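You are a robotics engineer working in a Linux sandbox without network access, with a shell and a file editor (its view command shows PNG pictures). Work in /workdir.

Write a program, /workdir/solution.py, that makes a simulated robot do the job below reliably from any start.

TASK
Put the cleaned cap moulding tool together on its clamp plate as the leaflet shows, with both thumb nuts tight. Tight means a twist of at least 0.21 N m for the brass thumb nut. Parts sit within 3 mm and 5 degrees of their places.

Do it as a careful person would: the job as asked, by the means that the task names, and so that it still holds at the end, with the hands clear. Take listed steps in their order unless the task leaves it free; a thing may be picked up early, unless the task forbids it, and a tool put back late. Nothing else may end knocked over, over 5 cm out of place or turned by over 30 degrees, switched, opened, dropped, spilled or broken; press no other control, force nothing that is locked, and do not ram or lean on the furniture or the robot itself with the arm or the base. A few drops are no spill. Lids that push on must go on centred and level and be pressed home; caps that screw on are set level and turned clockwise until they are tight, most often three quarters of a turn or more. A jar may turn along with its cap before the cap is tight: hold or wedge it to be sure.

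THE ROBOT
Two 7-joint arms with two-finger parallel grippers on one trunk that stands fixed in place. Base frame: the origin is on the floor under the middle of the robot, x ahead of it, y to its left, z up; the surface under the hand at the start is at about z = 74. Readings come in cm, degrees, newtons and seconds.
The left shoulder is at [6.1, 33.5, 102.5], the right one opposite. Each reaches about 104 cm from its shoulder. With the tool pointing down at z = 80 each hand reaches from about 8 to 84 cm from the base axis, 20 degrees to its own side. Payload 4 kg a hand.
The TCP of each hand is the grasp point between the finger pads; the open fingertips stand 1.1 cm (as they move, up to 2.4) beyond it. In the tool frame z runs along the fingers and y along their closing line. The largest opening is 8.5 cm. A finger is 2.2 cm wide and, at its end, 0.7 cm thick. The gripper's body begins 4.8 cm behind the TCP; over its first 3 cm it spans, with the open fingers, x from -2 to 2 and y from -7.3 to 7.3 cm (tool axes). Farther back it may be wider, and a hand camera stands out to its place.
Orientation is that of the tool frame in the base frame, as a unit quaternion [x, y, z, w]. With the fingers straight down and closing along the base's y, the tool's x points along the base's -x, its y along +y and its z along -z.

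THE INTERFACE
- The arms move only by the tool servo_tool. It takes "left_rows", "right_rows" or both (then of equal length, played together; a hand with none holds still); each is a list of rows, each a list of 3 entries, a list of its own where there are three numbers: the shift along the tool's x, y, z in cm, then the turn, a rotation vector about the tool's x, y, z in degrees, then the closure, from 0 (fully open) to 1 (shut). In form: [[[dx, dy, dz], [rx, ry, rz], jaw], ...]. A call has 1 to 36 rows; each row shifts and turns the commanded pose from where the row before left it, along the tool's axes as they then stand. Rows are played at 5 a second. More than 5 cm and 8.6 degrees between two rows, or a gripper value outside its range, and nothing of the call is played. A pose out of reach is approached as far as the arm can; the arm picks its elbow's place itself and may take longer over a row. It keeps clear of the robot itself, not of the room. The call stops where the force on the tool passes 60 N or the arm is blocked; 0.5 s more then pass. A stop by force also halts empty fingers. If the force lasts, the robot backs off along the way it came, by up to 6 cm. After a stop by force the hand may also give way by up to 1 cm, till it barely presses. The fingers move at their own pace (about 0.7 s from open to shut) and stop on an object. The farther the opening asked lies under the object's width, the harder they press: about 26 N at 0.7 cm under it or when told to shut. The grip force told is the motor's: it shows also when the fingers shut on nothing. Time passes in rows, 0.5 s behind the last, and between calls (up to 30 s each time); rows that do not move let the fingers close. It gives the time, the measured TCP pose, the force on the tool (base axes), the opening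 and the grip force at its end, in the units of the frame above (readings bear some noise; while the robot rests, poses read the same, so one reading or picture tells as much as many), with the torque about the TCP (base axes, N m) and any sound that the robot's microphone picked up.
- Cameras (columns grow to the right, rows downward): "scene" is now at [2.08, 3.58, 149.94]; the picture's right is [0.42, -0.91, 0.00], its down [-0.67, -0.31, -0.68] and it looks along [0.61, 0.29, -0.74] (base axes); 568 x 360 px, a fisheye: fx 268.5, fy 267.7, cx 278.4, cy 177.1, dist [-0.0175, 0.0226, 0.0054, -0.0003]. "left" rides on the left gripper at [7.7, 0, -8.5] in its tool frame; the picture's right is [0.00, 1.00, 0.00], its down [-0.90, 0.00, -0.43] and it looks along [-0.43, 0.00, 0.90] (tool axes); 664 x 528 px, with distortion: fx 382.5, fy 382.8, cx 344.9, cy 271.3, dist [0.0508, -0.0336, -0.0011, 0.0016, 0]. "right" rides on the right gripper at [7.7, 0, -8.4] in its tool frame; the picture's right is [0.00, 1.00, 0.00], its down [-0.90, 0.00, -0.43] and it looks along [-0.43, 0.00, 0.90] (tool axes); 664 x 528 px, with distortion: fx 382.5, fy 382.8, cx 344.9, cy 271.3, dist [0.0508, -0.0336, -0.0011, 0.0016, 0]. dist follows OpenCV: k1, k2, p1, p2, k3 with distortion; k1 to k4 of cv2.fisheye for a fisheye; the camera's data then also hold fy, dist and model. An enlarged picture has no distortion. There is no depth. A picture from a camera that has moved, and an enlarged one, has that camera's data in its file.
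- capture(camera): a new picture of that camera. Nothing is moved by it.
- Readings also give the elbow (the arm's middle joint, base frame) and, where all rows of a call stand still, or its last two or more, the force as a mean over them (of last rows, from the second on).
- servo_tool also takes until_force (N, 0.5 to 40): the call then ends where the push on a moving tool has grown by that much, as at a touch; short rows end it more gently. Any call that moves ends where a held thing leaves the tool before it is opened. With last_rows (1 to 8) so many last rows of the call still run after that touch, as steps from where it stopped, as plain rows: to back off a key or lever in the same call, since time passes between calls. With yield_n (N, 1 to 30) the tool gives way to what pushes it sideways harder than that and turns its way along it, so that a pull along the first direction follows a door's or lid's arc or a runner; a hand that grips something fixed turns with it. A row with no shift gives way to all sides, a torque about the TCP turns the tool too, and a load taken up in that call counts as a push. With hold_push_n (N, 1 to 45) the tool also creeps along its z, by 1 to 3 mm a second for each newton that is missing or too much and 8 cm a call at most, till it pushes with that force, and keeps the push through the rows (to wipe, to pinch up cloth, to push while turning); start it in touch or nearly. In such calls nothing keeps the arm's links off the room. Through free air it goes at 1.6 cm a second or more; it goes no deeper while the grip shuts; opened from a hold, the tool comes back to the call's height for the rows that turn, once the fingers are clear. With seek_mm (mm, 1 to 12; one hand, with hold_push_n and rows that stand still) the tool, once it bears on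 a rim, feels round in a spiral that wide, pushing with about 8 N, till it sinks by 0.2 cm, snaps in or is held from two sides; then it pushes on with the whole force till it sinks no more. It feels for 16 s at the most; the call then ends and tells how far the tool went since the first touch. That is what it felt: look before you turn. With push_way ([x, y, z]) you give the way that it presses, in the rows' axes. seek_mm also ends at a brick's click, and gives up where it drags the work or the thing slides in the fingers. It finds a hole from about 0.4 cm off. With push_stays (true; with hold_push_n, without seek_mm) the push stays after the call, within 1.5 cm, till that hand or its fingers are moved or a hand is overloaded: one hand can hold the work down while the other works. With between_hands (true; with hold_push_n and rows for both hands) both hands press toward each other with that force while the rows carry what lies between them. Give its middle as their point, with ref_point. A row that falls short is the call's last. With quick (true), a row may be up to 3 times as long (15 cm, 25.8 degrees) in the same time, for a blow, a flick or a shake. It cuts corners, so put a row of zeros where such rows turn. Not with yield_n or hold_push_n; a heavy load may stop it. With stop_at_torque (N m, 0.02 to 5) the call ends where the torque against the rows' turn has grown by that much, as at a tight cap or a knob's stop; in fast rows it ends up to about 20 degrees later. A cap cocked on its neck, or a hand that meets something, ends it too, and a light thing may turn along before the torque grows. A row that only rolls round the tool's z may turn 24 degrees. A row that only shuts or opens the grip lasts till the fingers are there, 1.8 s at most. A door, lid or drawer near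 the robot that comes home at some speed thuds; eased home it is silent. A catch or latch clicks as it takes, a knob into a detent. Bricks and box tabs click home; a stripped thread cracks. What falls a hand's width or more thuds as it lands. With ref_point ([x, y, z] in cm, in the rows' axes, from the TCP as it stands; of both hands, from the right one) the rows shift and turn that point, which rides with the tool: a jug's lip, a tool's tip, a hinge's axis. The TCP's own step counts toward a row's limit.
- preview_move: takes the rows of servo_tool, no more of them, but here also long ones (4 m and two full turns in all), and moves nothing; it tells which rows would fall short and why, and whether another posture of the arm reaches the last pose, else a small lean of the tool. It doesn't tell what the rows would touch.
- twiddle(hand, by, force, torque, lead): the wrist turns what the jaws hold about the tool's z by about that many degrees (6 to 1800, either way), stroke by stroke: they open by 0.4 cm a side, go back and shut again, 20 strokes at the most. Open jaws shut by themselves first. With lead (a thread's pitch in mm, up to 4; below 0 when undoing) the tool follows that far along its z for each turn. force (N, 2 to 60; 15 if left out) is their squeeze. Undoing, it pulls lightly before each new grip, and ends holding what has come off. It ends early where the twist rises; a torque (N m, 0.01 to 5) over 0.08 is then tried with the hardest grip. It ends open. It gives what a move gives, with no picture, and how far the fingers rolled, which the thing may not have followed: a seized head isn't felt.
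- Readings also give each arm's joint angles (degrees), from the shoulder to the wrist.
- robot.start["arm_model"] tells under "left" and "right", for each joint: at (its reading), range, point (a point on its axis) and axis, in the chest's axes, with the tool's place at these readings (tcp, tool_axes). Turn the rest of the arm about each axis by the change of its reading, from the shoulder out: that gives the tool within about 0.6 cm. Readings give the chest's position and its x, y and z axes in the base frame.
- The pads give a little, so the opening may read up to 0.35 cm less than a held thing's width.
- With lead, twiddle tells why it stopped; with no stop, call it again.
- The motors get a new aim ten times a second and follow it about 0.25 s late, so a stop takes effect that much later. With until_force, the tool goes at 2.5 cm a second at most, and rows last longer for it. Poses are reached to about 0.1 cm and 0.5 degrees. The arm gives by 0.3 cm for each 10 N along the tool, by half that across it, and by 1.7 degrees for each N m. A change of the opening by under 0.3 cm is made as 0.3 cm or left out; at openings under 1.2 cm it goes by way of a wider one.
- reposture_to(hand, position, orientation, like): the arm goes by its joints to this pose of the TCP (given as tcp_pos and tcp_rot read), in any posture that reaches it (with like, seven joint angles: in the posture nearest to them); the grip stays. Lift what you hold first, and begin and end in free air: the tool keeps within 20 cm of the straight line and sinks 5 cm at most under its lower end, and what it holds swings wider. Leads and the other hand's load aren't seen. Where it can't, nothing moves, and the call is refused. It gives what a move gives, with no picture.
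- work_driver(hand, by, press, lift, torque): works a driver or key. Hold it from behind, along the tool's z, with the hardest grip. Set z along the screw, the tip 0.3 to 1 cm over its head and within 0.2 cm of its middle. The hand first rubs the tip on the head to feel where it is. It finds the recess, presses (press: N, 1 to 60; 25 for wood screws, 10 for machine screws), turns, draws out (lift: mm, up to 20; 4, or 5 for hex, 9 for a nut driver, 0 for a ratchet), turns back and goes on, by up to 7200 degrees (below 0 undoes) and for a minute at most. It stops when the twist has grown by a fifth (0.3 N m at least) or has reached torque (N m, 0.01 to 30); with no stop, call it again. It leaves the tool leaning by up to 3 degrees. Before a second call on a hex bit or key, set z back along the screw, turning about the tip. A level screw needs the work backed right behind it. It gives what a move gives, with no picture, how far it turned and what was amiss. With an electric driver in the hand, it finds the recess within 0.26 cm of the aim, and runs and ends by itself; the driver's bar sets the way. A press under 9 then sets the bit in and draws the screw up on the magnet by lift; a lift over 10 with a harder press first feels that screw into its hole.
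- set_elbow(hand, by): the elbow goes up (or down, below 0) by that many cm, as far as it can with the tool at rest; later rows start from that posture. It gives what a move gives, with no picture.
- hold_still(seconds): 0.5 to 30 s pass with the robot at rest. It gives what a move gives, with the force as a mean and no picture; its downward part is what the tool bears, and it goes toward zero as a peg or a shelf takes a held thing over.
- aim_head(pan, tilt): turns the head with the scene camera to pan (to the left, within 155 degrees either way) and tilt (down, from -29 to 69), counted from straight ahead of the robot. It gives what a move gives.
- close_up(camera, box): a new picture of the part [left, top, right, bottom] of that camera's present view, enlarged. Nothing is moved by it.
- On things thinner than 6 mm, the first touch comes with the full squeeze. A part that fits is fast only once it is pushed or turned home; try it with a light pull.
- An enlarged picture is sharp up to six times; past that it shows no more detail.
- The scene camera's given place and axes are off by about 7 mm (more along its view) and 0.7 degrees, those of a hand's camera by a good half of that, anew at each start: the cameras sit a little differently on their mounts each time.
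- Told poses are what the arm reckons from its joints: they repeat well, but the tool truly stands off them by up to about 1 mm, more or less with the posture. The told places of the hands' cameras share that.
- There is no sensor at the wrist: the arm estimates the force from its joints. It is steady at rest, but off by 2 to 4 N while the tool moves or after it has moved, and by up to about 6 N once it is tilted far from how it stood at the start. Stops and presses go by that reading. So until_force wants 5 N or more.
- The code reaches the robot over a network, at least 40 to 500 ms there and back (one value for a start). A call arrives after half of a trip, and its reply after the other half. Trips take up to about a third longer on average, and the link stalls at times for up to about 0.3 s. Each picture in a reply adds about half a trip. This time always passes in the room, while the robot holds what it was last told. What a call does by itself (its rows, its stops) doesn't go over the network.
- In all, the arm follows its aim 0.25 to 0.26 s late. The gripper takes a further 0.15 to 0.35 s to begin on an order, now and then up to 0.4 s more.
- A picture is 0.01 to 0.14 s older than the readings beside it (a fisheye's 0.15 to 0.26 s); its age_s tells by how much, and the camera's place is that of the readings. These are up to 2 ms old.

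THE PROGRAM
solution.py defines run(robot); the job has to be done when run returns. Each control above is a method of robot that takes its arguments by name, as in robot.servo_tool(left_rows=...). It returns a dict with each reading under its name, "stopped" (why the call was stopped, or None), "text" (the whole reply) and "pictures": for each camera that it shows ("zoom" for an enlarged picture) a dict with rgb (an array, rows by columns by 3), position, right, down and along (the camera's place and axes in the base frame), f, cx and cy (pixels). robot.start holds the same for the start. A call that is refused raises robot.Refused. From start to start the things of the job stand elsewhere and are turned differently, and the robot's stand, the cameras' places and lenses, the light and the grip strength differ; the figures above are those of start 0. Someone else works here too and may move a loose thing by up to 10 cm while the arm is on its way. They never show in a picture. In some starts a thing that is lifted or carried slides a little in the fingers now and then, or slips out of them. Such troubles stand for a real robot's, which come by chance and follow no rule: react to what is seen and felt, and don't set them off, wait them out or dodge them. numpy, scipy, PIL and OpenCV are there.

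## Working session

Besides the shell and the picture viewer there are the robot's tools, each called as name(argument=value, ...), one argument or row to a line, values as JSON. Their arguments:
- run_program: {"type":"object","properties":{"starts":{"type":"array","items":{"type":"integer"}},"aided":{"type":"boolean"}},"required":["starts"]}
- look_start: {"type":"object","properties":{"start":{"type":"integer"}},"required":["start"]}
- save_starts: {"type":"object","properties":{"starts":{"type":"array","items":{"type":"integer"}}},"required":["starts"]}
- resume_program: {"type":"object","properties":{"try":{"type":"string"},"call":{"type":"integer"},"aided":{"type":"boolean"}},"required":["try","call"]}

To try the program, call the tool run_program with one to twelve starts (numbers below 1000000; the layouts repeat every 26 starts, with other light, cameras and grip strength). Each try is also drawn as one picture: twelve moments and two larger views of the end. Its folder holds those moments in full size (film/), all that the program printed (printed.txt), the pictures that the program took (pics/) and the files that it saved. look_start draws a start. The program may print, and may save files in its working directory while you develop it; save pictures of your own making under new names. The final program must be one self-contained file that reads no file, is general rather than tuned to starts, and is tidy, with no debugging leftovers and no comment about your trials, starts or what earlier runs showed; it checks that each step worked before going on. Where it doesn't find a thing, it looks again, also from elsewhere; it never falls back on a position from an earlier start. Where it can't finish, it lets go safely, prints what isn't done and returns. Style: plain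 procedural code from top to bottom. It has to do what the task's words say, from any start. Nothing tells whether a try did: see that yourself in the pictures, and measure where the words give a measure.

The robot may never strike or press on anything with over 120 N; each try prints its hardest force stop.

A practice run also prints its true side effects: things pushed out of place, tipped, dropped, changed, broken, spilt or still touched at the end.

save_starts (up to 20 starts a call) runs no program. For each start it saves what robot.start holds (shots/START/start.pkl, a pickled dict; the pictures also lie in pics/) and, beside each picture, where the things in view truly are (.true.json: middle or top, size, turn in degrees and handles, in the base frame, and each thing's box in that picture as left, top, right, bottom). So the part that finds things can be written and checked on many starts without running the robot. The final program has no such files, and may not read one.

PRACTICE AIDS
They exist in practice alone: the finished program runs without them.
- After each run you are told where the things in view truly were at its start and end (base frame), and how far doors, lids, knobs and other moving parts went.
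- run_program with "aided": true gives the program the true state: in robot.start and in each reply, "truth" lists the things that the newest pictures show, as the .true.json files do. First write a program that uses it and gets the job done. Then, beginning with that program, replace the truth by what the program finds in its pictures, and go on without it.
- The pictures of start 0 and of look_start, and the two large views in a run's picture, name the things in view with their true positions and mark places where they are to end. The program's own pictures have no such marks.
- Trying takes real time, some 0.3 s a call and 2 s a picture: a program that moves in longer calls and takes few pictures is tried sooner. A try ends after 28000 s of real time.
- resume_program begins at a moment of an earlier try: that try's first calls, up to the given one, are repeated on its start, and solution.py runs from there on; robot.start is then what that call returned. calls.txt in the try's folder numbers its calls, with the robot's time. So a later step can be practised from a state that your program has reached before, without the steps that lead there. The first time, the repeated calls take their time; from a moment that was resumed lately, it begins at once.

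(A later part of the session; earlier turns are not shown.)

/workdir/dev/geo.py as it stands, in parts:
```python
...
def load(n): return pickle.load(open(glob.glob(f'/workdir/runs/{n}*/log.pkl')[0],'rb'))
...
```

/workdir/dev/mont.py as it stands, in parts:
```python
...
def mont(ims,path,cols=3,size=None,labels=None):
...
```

View /tmp/a.png

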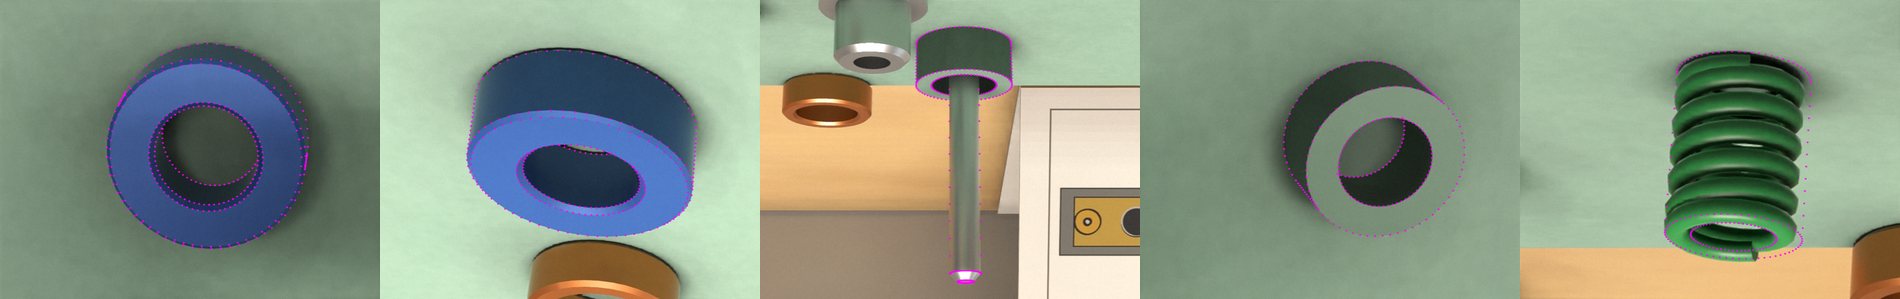

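```bash
cd /workdir; ls; ls dev runs; cat dev/lib0.py; cat dev/vis0.py
```

```text
dev
pics
runs
shots
solution.py
start0
dev:
cal.pkl
cal0.py
cal1.pkl
cal1.py
e1.py
e2.py
e3.py
geo.py
lib0.py
meas.py
meas2.py
mont.py
vis0.py

runs:
002_start1
003_start0
004_start0
005_start0
006_start0
006_start1
006_start12
006_start4
006_start5
006_start6
import numpy as np, cv2, pickle
from scipy.spatial.transform import Rotation as Rot
DOWN=np.diag([-1.,1,-1])
def frame(p,R=np.eye(3)):
    T=np.eye(4);T[:3,:3]=R;T[:3,3]=p;return T
def rz(a): return Rot.from_euler('z',a,degrees=True).as_matrix()
def ry(a): return Rot.from_euler('y',a,degrees=True).as_matrix()
def rx(a): return Rot.from_euler('x',a,degrees=True).as_matrix()
def hand_rot(yaw,tilt=0): return rz(yaw)@DOWN@ry(tilt)
def tcp(r,h): return frame(r[h+'_tcp_pos'],Rot.from_quat(r[h+'_tcp_rot']).as_matrix())
class S: pass
def init(robot):
    S.robot=robot;S.last=robot.start;S.cmd={h:tcp(robot.start,h) for h in('left','right')};S.jaw={'left':0.,'right':0.};S.log=[]
    S.yaw={'left':0,'right':0};S.tilt={'left':0,'right':0}
def play(h,Ts,jaw=None,**kw):
    if jaw is not None:S.jaw[h]=jaw
    for i in range(0,len(Ts),36):
        rows=[];A=S.cmd[h]
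        for B in Ts[i:i+36]:
            D=np.linalg.inv(A)@B
            rows.append([D[:3,3].tolist(),Rot.from_matrix(D[:3,:3]).as_rotvec(degrees=True).tolist(),S.jaw[h]]);A=B
        r=S.robot.servo_tool(**{h+'_rows':rows},**kw);S.last=r;S.cmd[h]=A
        if r['stopped']:
            print('STOP',r['stopped']);S.cmd[h]=tcp(r,h);break
    return r
def go(h,p,yaw=None,tilt=None,jaw=None,step=3.,**kw):
    y0,t0=S.yaw[h],S.tilt[h]
    yaw=y0 if yaw is None else yaw;tilt=t0 if tilt is None else tilt
    p0=S.cmd[h][:3,3];p=np.array(p,float)
    n=max(1,int(np.ceil(max(np.linalg.norm(p-p0)/step,np.hypot(yaw-y0,tilt-t0)/7.5))))
    Ts=[frame(p0+(p-p0)*s,hand_rot(y0+(yaw-y0)*s,t0+(tilt-t0)*s)) for s in np.arange(1,n+1)/n]
    S.yaw[h],S.tilt[h]=yaw,tilt
    r=play(h,Ts+[Ts[-1]],jaw,**kw)
    M=tcp(r,h);D=np.linalg.inv(Ts[-1])@M
    if np.linalg.norm(D[:3,3])>.4 or Rot.from_matrix(D[:3,:3]).magnitude()>.02: S.cmd[h]=M
    print(h,'go',p.round(2),yaw,tilt,'err',(M[:3,3]-p).round(2),Rot.from_matrix(D[:3,:3]).as_rotvec(degrees=True).round(2),'F',r[h+'_ft_force'],'J',r[h+'_joint angles'],'gap',r[h+'_finger_gap'],'t',r['time'])
    return r
def snap(h,tag,box=None):
    r=S.robot.capture(camera=h) if box is None else S.robot.close_up(camera=h,box=[int(b) for b in box])
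    p=r['pictures'][h if box is None else 'zoom']
    S.log.append(dict(tag=tag,hand=h,pic=p,reply={k:v for k,v in r.items() if k!='pictures'},last={k:v for k,v in S.last.items() if k not in('pictures','arm_model')}))
    return p
def save(): pickle.dump(S.log,open('log.pkl','wb'))
def project(p,X):
    d=np.asarray(X,float)-p['position'];z=d@p['along']
    return np.stack([p['cx']+p['f']*(d@p['right'])/z,p['cy']+p['f']*(d@p['down'])/z],-1)
def zoom_at(h,tag,X,rad):
    T=tcp(S.last,h)
    p=dict(position=T[:3,:3]@[7.7,0,-8.45]+T[:3,3],right=T[:3,1],down=T[:3,:3]@[-.9025,0,-.4308],along=T[:3,:3]@[-.4308,0,.9025],f=382.5,cx=345,cy=271)
    u=project(p,X);s=382.5*rad/((np.array(X)-p['position'])@p['along'])
    if not(0<u[0]<663 and 0<u[1]<527): print('out',tag,u);return
    return snap(h,tag,[max(0,u[0]-s),max(0,u[1]-s),min(663,u[0]+s),min(527,u[1]+s)])
CAM=np.array([7.7,0,-8.45])
def look(h,X,yaw,tilt,d,a=15,jaw=None):
    """a: ray angle from tool z towards -x"""
    R=hand_rot(yaw,tilt)
    p=np.array(X,float)-R@(CAM+d*np.array([-np.sin(np.radians(a)),0,np.cos(np.radians(a))]))
    return go(h,p,yaw,tilt,jaw,step=4)
import numpy as np, cv2
from scipy.spatial.transform import Rotation as Rot
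from scipy.optimize import least_squares
def frame(p,R=np.eye(3)):
    T=np.eye(4);T[:3,:3]=R;T[:3,3]=p;return T
def step(v): return frame(v[:3],Rot.from_rotvec(v[3:6]).as_matrix())
def apply(T,P): return P@T[:3,:3].T+T[:3,3]
def view(p):
    rgb=p['rgb']
    if 'dist' in p:
        K=np.array([[p['f'],0,p['cx']],[0,p['fy'],p['cy']],[0,0,1]]);K2=K.copy();K2[1,1]=p['f']
        rgb=cv2.undistort(rgb,K,np.array(p['dist'],float),None,K2)
    R=Rot.from_matrix(np.array([p['right'],p['down'],p['along']]).T).as_matrix()
    return dict(rgb=rgb,img=cv2.GaussianBlur(np.sqrt(rgb.astype(np.float32)/255),(0,0),1.0),T=frame(p['position'],R),f=p['f'],c=np.array([p['cx'],p['cy']]))
def proj(v,P,E=np.eye(4)):
    Q=apply(np.linalg.inv(v['T']@E),P);return v['c']+v['f']*Q[:,:2]/Q[:,2:]
def circle(c,r,n=48):
    a=np.arange(n)*2*np.pi/n
    return np.c_[c[0]+r*np.cos(a),c[1]+r*np.sin(a),np.full(n,c[2])],np.c_[-np.sin(a),np.cos(a),0*a]
def seg(a,b,n=20):
    a,b=np.array(a,float),np.array(b,float);s=(np.arange(n)+1)/(n+1)
    return a+s[:,None]*(b-a),np.tile((b-a)/np.linalg.norm(b-a),(n,1))
def rect(l,w,z,n=30):
    c=[(-l/2,-w/2,z),(l/2,-w/2,z),(l/2,w/2,z),(-l/2,w/2,z)]
    return [seg(c[i],c[(i+1)%4],n if i%2==0 else n//2) for i in range(4)]
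def join(L): return np.vstack([l[0] for l in L]),np.vstack([l[1] for l in L])
def search(v,uv,uv2,R):
    t=uv2-uv;t/=np.linalg.norm(t,axis=1)[:,None]+1e-9;n=np.c_[-t[:,1],t[:,0]]
    k=np.arange(-R-2,R+3)
    prof=0
    for o in (-2,0,2):
        xy=(uv[:,None]+n[:,None]*k[None,:,None]+o*t[:,None]).astype(np.float32)
        prof=prof+cv2.remap(v['img'],xy[...,0],xy[...,1],cv2.INTER_LINEAR,borderMode=cv2.BORDER_REPLICATE)
    g=np.linalg.norm(prof[:,2:]-prof[:,:-2],axis=2)/3
    m=g[:,1:-1];pk=(m>=g[:,:-2])&(m>g[:,2:])
    sc=np.where(pk,np.minimum(m,.08)*np.exp(-.5*(np.arange(-R,R+1)/(.6*R))**2),0)
    i=sc.argmax(1);j=np.arange(len(i));a,b,c=g[j,i],g[j,i+1],g[j,i+2]
    d=i-R+.5*(a-c)/np.minimum(a-2*b+c,-1e-6)
    h,w=v['img'].shape[:2]
    ok=(sc[j,i]>0)&(b>.012)&(uv[:,0]>3)&(uv[:,0]<w-4)&(uv[:,1]>3)&(uv[:,1]<h-4)
    return uv+n*d[:,None],n,ok
def fit(views,model,x0,ranges,prior=None):
    """model(x,k)->(P,T,E) world points"""
    x=np.array(x0,float)
    for R in ranges:
        obs=[]
        for k,v in enumerate(views):
            P,T,E=model(x,k);obs.append(search(v,proj(v,P,E),proj(v,P+.01*T,E),R))
        def res(x):
            o=[]
            for k,v in enumerate(views):
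                P,T,E=model(x,k);q,n,ok=obs[k];o.append((((proj(v,P,E)-q)*n).sum(1))[ok])
            if prior: o.append(prior(x))
            return np.concatenate(o)
        s=least_squares(res,x,loss='cauchy',f_scale=max(.6,R/5),max_nfev=8,x_scale='jac');x=s.x
    return x,s.fun
def draw(v,P,E=np.eye(4),s=1):
    im=cv2.resize(v['rgb'],None,fx=s,fy=s,interpolation=cv2.INTER_CUBIC)
    for u in proj(v,P,E): cv2.circle(im,tuple(np.round(((u+.5)*s-.5)*16).astype(int).tolist()),16,(255,0,255),-1,cv2.LINE_AA,4)
    return im
```

View /workdir/start0/pics/000_scene.png

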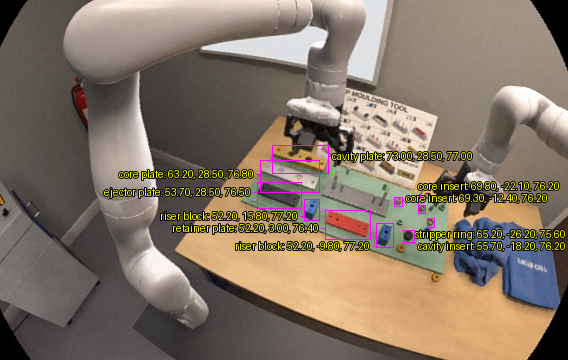

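```bash
cd /workdir/dev; cat mont.py geo.py meas.py cal1.py; ls ../runs/*/pics | head -150 | tr '\n' ' '; python3 -c "
import pickle
for r in ['002_start1','003_start0','004_start0','005_start0']:
    try:
        L=pickle.load(open('../runs/%s/log.pkl'%r,'rb'));print(r,[(i,l['tag'],l['hand'][0]) for i,l in enumerate(L)])
    except Exception as e: print(r,e)
"
```

```text
import sys,pickle,glob
from PIL import Image, ImageDraw
def mont(ims,path,cols=3,size=None,labels=None):
    ims=[Image.fromarray(i) if not isinstance(i,Image.Image) else i for i in ims]
    if size: ims=[i.resize((int(i.width*size/max(i.size)),int(i.height*size/max(i.size))),Image.LANCZOS) for i in ims]
    w=max(i.width for i in ims);h=max(i.height for i in ims)
    rows=(len(ims)+cols-1)//cols
    o=Image.new('RGB',(w*min(cols,len(ims)),h*rows))
    for k,i in enumerate(ims):
        i=i.copy()
        if labels: ImageDraw.Draw(i).text((3,3),str(labels[k]),fill='magenta',font_size=16)
        o.paste(i,((k%cols)*w,(k//cols)*h))
    o.save(path)
if __name__=='__main__':
    L=pickle.load(open(glob.glob(f'/workdir/runs/{sys.argv[1]}*/log.pkl')[0],'rb'))
    if len(sys.argv)==2:
        for i,l in enumerate(L): print(i,l['tag'],l['pic']['rgb'].shape,l['pic']['f'])
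    else:
        idx=eval('list('+sys.argv[2]+')')
        mont([L[i]['pic']['rgb'] for i in idx],'/tmp/a.png',int(sys.argv[3]) if len(sys.argv)>3 else 3,int(sys.argv[4]) if len(sys.argv)>4 else None,[f"{i} {L[i]['tag']}" for i in idx])
import pickle,numpy as np,cv2,glob
from lib0 import *
def load(n): return pickle.load(open(glob.glob(f'/workdir/runs/{n}*/log.pkl')[0],'rb'))
def ray(p,u,v):
    if 'dist' in p:
        K=np.array([[p['f'],0,p['cx']],[0,p['fy'],p['cy']],[0,0,1]])
        x,y=cv2.undistortPoints(np.array([[[u,v]]],float),K,np.array(p['dist'],float))[0,0]
    else: x,y=(u-p['cx'])/p['f'],(v-p['cy'])/p['f']
    return p['along']+x*p['right']+y*p['down']
def onplane(p,u,v,n,d):
    r=ray(p,u,v);n=np.array(n,float)
    return p['position']+r*(d-n@p['position'])/(n@r)
from geo import load
from vis0 import *
from mont import mont
import pickle
np.set_printoptions(suppress=True,precision=3,linewidth=170)
C=pickle.load(open('cal1.pkl','rb'))
L4,L5=load('004'),load('005')
def V(L,i):
    v=view(L[i]['pic']);v['T']=v['T']@C[0,L[i]['hand']];return v
def inside(prof,Q):
    r=np.hypot(Q[...,0],Q[...,1]);z=Q[...,2];p=np.array(prof);ins=np.zeros(r.shape,bool)
    for a,b in zip(p,np.roll(p,-1,0)):
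        if a[1]!=b[1]: ins^=((a[1]>z)!=(b[1]>z))&(r<a[0]+(z-a[1])*(b[0]-a[0])/(b[1]-a[1]))
    return ins
def lathe(prof,eye,n=64):
    L=[circle((0,0,z),r,n) for r,z in prof if r>0]
    d=np.hypot(*eye[:2]);b=np.arctan2(eye[1],eye[0])
    for a,c in zip(prof,prof[1:]):
        if abs(a[0]-c[0])<1e-9 and a[0]>0 and c[1]>a[1]:
            for s in(-1,1):
                t=b+s*np.arccos(a[0]/d);L.append(seg((a[0]*np.cos(t),a[0]*np.sin(t),a[1]),(a[0]*np.cos(t),a[0]*np.sin(t),c[1]),12))
    return join(L)
def vis(prof,P,eye):
    d=eye-P;d/=np.linalg.norm(d,axis=1)[:,None]
    Q=P[:,None]+d[:,None]*np.geomspace(.04,8,40)[None,:,None]
    Q[...,:2]*=1.003
    return ~inside(prof,Q).any(1)
def measure(name,views,pos,mk,d0,free=True):
    x=np.r_[np.tile(pos,len(views)),d0].astype(float);n=3*len(views)
    for k,v in enumerate(views):
        eye=v['T'][:3,3]-pos;P,T=lathe(mk(*d0),eye);m=vis(mk(*d0),P,eye);P,T=P[m]+pos,T[m]
        uv=proj(v,P);t=proj(v,P+.01*T)-uv;t/=np.linalg.norm(t,axis=1)[:,None]
        im=cv2.GaussianBlur(v['img'],(0,0),1.5);gx,gy=cv2.Sobel(im,cv2.CV_32F,1,0)/8,cv2.Sobel(im,cv2.CV_32F,0,1)/8
        g=np.arange(-.5,.51,.02);S=np.array([(a,b,0) for a in g for b in g]);du=proj(v,pos+S)-proj(v,np.array([pos]))
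        xy=(uv[None]+du[:,None]).astype(np.float32);X=cv2.remap(gx,xy[...,0],xy[...,1],1);Y=cv2.remap(gy,xy[...,0],xy[...,1],1)
        sc=np.minimum(np.linalg.norm(X*t[None,:,1,None]-Y*t[None,:,0,None],axis=2),.015).mean(1)
        x[3*k:3*k+3]+=S[sc.argmax()]
    for it,R in enumerate((6,5,4,4,3,3)):
        M=[]
        for k,v in enumerate(views):
            eye=v['T'][:3,3]-x[3*k:3*k+3];P,T=lathe(mk(*x[n:]),eye);M.append(vis(mk(*x[n:]),P,eye))
        def model(x,k):
            P,T=lathe(mk(*x[n:]),views[k]['T'][:3,3]-x[3*k:3*k+3]);return P[M[k]]+x[3*k:3*k+3],T[M[k]],np.eye(4)
        def prior(x):
            p=x[:n].reshape(-1,3);return np.r_[((p-p.mean(0))*20).ravel(),(p[:,2].mean()-pos[2])*40,(x[n:]-d0)*(10 if free else 1e4)]
        x,f=fit(views,model,x,[R],prior)
    print(name,'pos',x[:n].reshape(-1,3).mean(0),'dims',x[n:],'res',np.median(abs(f)).round(2))
    return [draw(v,model(x,k)[0]) for k,v in enumerate(views)]
if __name__=='__main__':
    ims=[];A=np.array
    ims+=measure('strip',[V(L4,3),V(L5,3)],A((65.2,-26.2,75.23)),lambda R,H,c,b,d:[(b,0),(R,0),(R,H-c),(R-c,H),(b+d,H),(b,H-d)],[1.35,.9,.08,.94,.1])
    ims+=measure('cav',[V(L4,1),V(L5,8),V(L5,1)],A((55.7,-18.2,75.23)),lambda r,h,R,H,c:[(0,0),(r,0),(r,h),(R,h),(R,H-c),(R-c,H),(0,H)],[1.39,1.08,1.7,2.04,.06])[:2]
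    ims+=measure('ring',[V(L4,2),V(L5,2)],A((60.4,-25.3,75.23)),lambda R,H,c,b,d:[(b,0),(R,0),(R,H-c),(R-c,H),(b+d,H),(b,H-d)],[1.55,1.,.05,.8,.08])
    ims+=measure('sprue',[V(L5,17),V(L5,19)],A((74.9,9.4,75.23)),lambda r,h,R,H,c,b:[(b,0),(r-.1,0),(r,.1),(r,h),(R,h),(R,H-c),(R-c,H),(b,H)],[.48,1.8,.75,3.3,.12,.2])
    mont(ims,'/tmp/a.png',4,480)
from geo import load
from vis0 import *
import pickle
np.set_printoptions(suppress=True,precision=3,linewidth=150)
TR={0:(52.2,3),1:(52.2,3),4:(57.2,3),5:(52.2,-7),6:(52.2,3),12:(52.2,8)}
old=pickle.load(open('cal.pkl','rb'));out={}
P,T=join(rect(14.4,5,0)+[circle((a,0,0),r,24) for a,r in((6,.425),(-6,.425),(3.6,.445),(-3.6,.445))])
for s in TR:
    L=pickle.load(open(f'/workdir/runs/006_start{s}/log.pkl','rb'))
    st=pickle.load(open(f'/workdir/shots/{s}/start.pkl','rb'))
    for h in('right','left'):
        V=[view(l['pic']) for l in L if l['tag']=='cal' and l['hand']==h]
        V2=[view(l['pic']) for l in L if l['tag']=='fopen' and l['hand']==h]+[view(st['pictures'][h])]
        T0=frame([*TR[s],76.8],Rot.from_euler('z',90,degrees=True).as_matrix())
        def model(x,k):
            A=T0@step(x[6:12]);return apply(A,P),T@A[:3,:3].T,step(x[:6])
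        E=old[s,h];x0=np.r_[E[:3,3],Rot.from_matrix(E[:3,:3]).as_rotvec(),np.zeros(6)]
        x,f=fit(V,model,x0,[12,8,5],prior=lambda x:[x[11]*1e4])
        x,f=fit(V+V2*3,model,x,[5,4,3])
        A=T0@step(x[6:12])
        print(s,h,'E',x[:3],np.degrees(x[3:6]),'plate',A[:3,3],np.degrees(x[9:12]),'res',np.median(abs(f)).round(2))
        out[s,h]=step(x[:6])
pickle.dump(out,open('cal1.pkl','wb'))
../runs/002_start1/pics: 000_left.json 000_left.png 000_right.json 000_right.png 000_scene.json 000_scene.png  ../runs/003_start0/pics: 000_left.json 000_left.png 000_right.json 000_right.png 000_scene.json 000_scene.png 003_scene.json 003_scene.png 004_zoom.json 004_zoom.png 005_zoom.json 005_zoom.png 006_zoom.json 006_zoom.png 007_zoom.json 007_zoom.png 008_zoom.json 008_zoom.png 009_zoom.json 009_zoom.png 010_zoom.json 010_zoom.png  ../runs/004_start0/pics: 000_left.json 000_left.png 000_right.json 000_right.png 000_scene.json 000_scene.png 003_right.json 003_right.png 004_zoom.json 004_zoom.png 006_zoom.json 006_zoom.png 007_zoom.json 007_zoom.png 008_zoom.json 008_zoom.png 009_zoom.json 009_zoom.png 011_right.json 011_right.png 013_zoom.json 013_zoom.png 014_zoom.json 014_zoom.png 015_zoom.json 015_zoom.png 019_right.json 019_right.png 020_zoom.json 020_zoom.png 021_zoom.json 021_zoom.png 024_right.json 024_right.png 026_right.json 026_right.png 027_zoom.json 027_zoom.png 030_right.json 030_right.png 035_left.json 035_left.png 036_zoom.json 036_zoom.png 039_left.json 039_left.png 040_zoom.json 040_zoom.png 042_left.json 042_left.png 043_zoom.json 043_zoom.png  ../runs/005_start0/pics: 000_left.json 000_left.png 000_right.json 000_right.png 000_scene.json 000_scene.png 005_right.json 005_right.png 006_zoom.json 006_zoom.png 007_zoom.json 007_zoom.png 008_zoom.json 008_zoom.png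 009_zoom.json 009_zoom.png 010_zoom.json 010_zoom.png 011_zoom.json 011_zoom.png 014_right.json 014_right.png 015_zoom.json 015_zoom.png 016_zoom.json 016_zoom.png 017_zoom.json 017_zoom.png 019_right.json 019_right.png 021_zoom.json 021_zoom.png 022_zoom.json 022_zoom.png 023_zoom.json 023_zoom.png 024_zoom.json 024_zoom.png 026_right.json 026_right.png 027_zoom.json 027_zoom.png 031_right.json 031_right.png 033_zoom.json 033_zoom.png 044_left.json 044_left.png 047_left.json 047_left.png 050_left.json 050_left.png 051_right.json 051_right.png 055_left.json 055_left.png 056_right.json 056_right.png 060_left.json 060_left.png 061_right.json 061_right.png 065_left.json 002_start1 [Errno 2] No such file or directory: '../runs/002_start1/log.pkl'
003_start0 [Errno 2] No such file or directory: '../runs/003_start0/log.pkl'
004_start0 [(0, 'a', 'r'), (1, 'cav', 'r'), (2, 'ring', 'r'), (3, 'strip', 'r'), (4, 'core', 'r'), (5, 'cup', 'r'), (6, 'b', 'r'), (7, 'cav', 'r'), (8, 'ring', 'r'), (9, 'strip', 'r'), (10, 'c', 'r'), (11, 'clamp', 'r'), (12, 'clampL', 'r'), (13, 'd', 'r'), (14, 'e', 'r'), (15, 'clamp', 'r'), (16, 'f', 'r'), (17, 'g', 'l'), (18, 'coreplate', 'l'), (19, 'h', 'l'), (20, 'cavplate', 'l'), (21, 'i', 'l'), (22, 'ejplate', 'l')]
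005_start0 [(0, 'a', 'r'), (1, 'cav', 'r'), (2, 'ring', 'r'), (3, 'strip', 'r'), (4, 'core', 'r'), (5, 'spring', 'r'), (6, 'pin', 'r'), (7, 'b', 'r'), (8, 'cav', 'r'), (9, 'nut', 'r'), (10, 'riser', 'r'), (11, 'c', 'r'), (12, 'pillar', 'r'), (13, 'ptop', 'r'), (14, 'pfoot', 'r'), (15, 'spring', 'r'), (16, 'd', 'r'), (17, 'sprue', 'r'), (18, 'e', 'r'), (19, 'sprue', 'r'), (20, 'grip_side', 'l'), (21, 'grip_front0', 'l'), (22, 'grip_front0.35', 'l'), (23, 'own0.35', 'r'), (24, 'grip_front0.6', 'l'), (25, 'own0.6', 'r'), (26, 'grip_front0.8', 'l'), (27, 'own0.8', 'r'), (28, 'grip_front1', 'l'), (29, 'own1', 'r'), (30, 'grip_side', 'l')]
```

View /workdir/start0/pics/000_right.png

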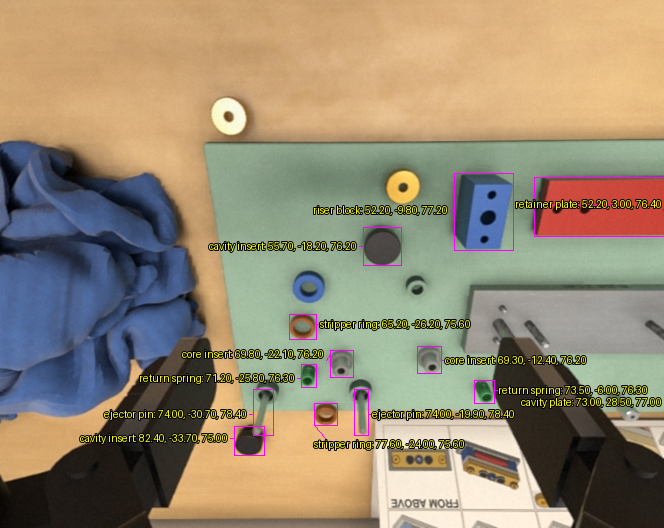

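View /workdir/start0/pics/000_left.png

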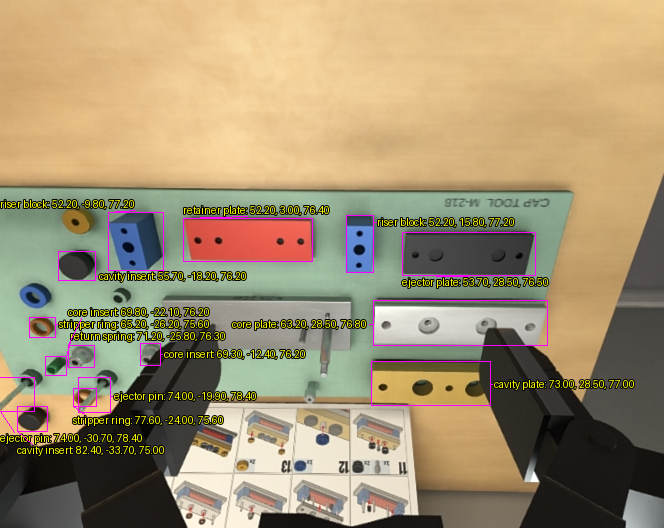

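```bash
cd /workdir/dev; python3 -c "
from mont import mont
from PIL import Image
mont([Image.open('../runs/003_start0/pics/%03d_zoom.png'%i).convert('RGB') for i in range(4,11)],'/tmp/b.png',3,660)
"; python3 mont.py 004 "[11,12,15,18,20,22]" 3 660
```

```text
(no output)
```

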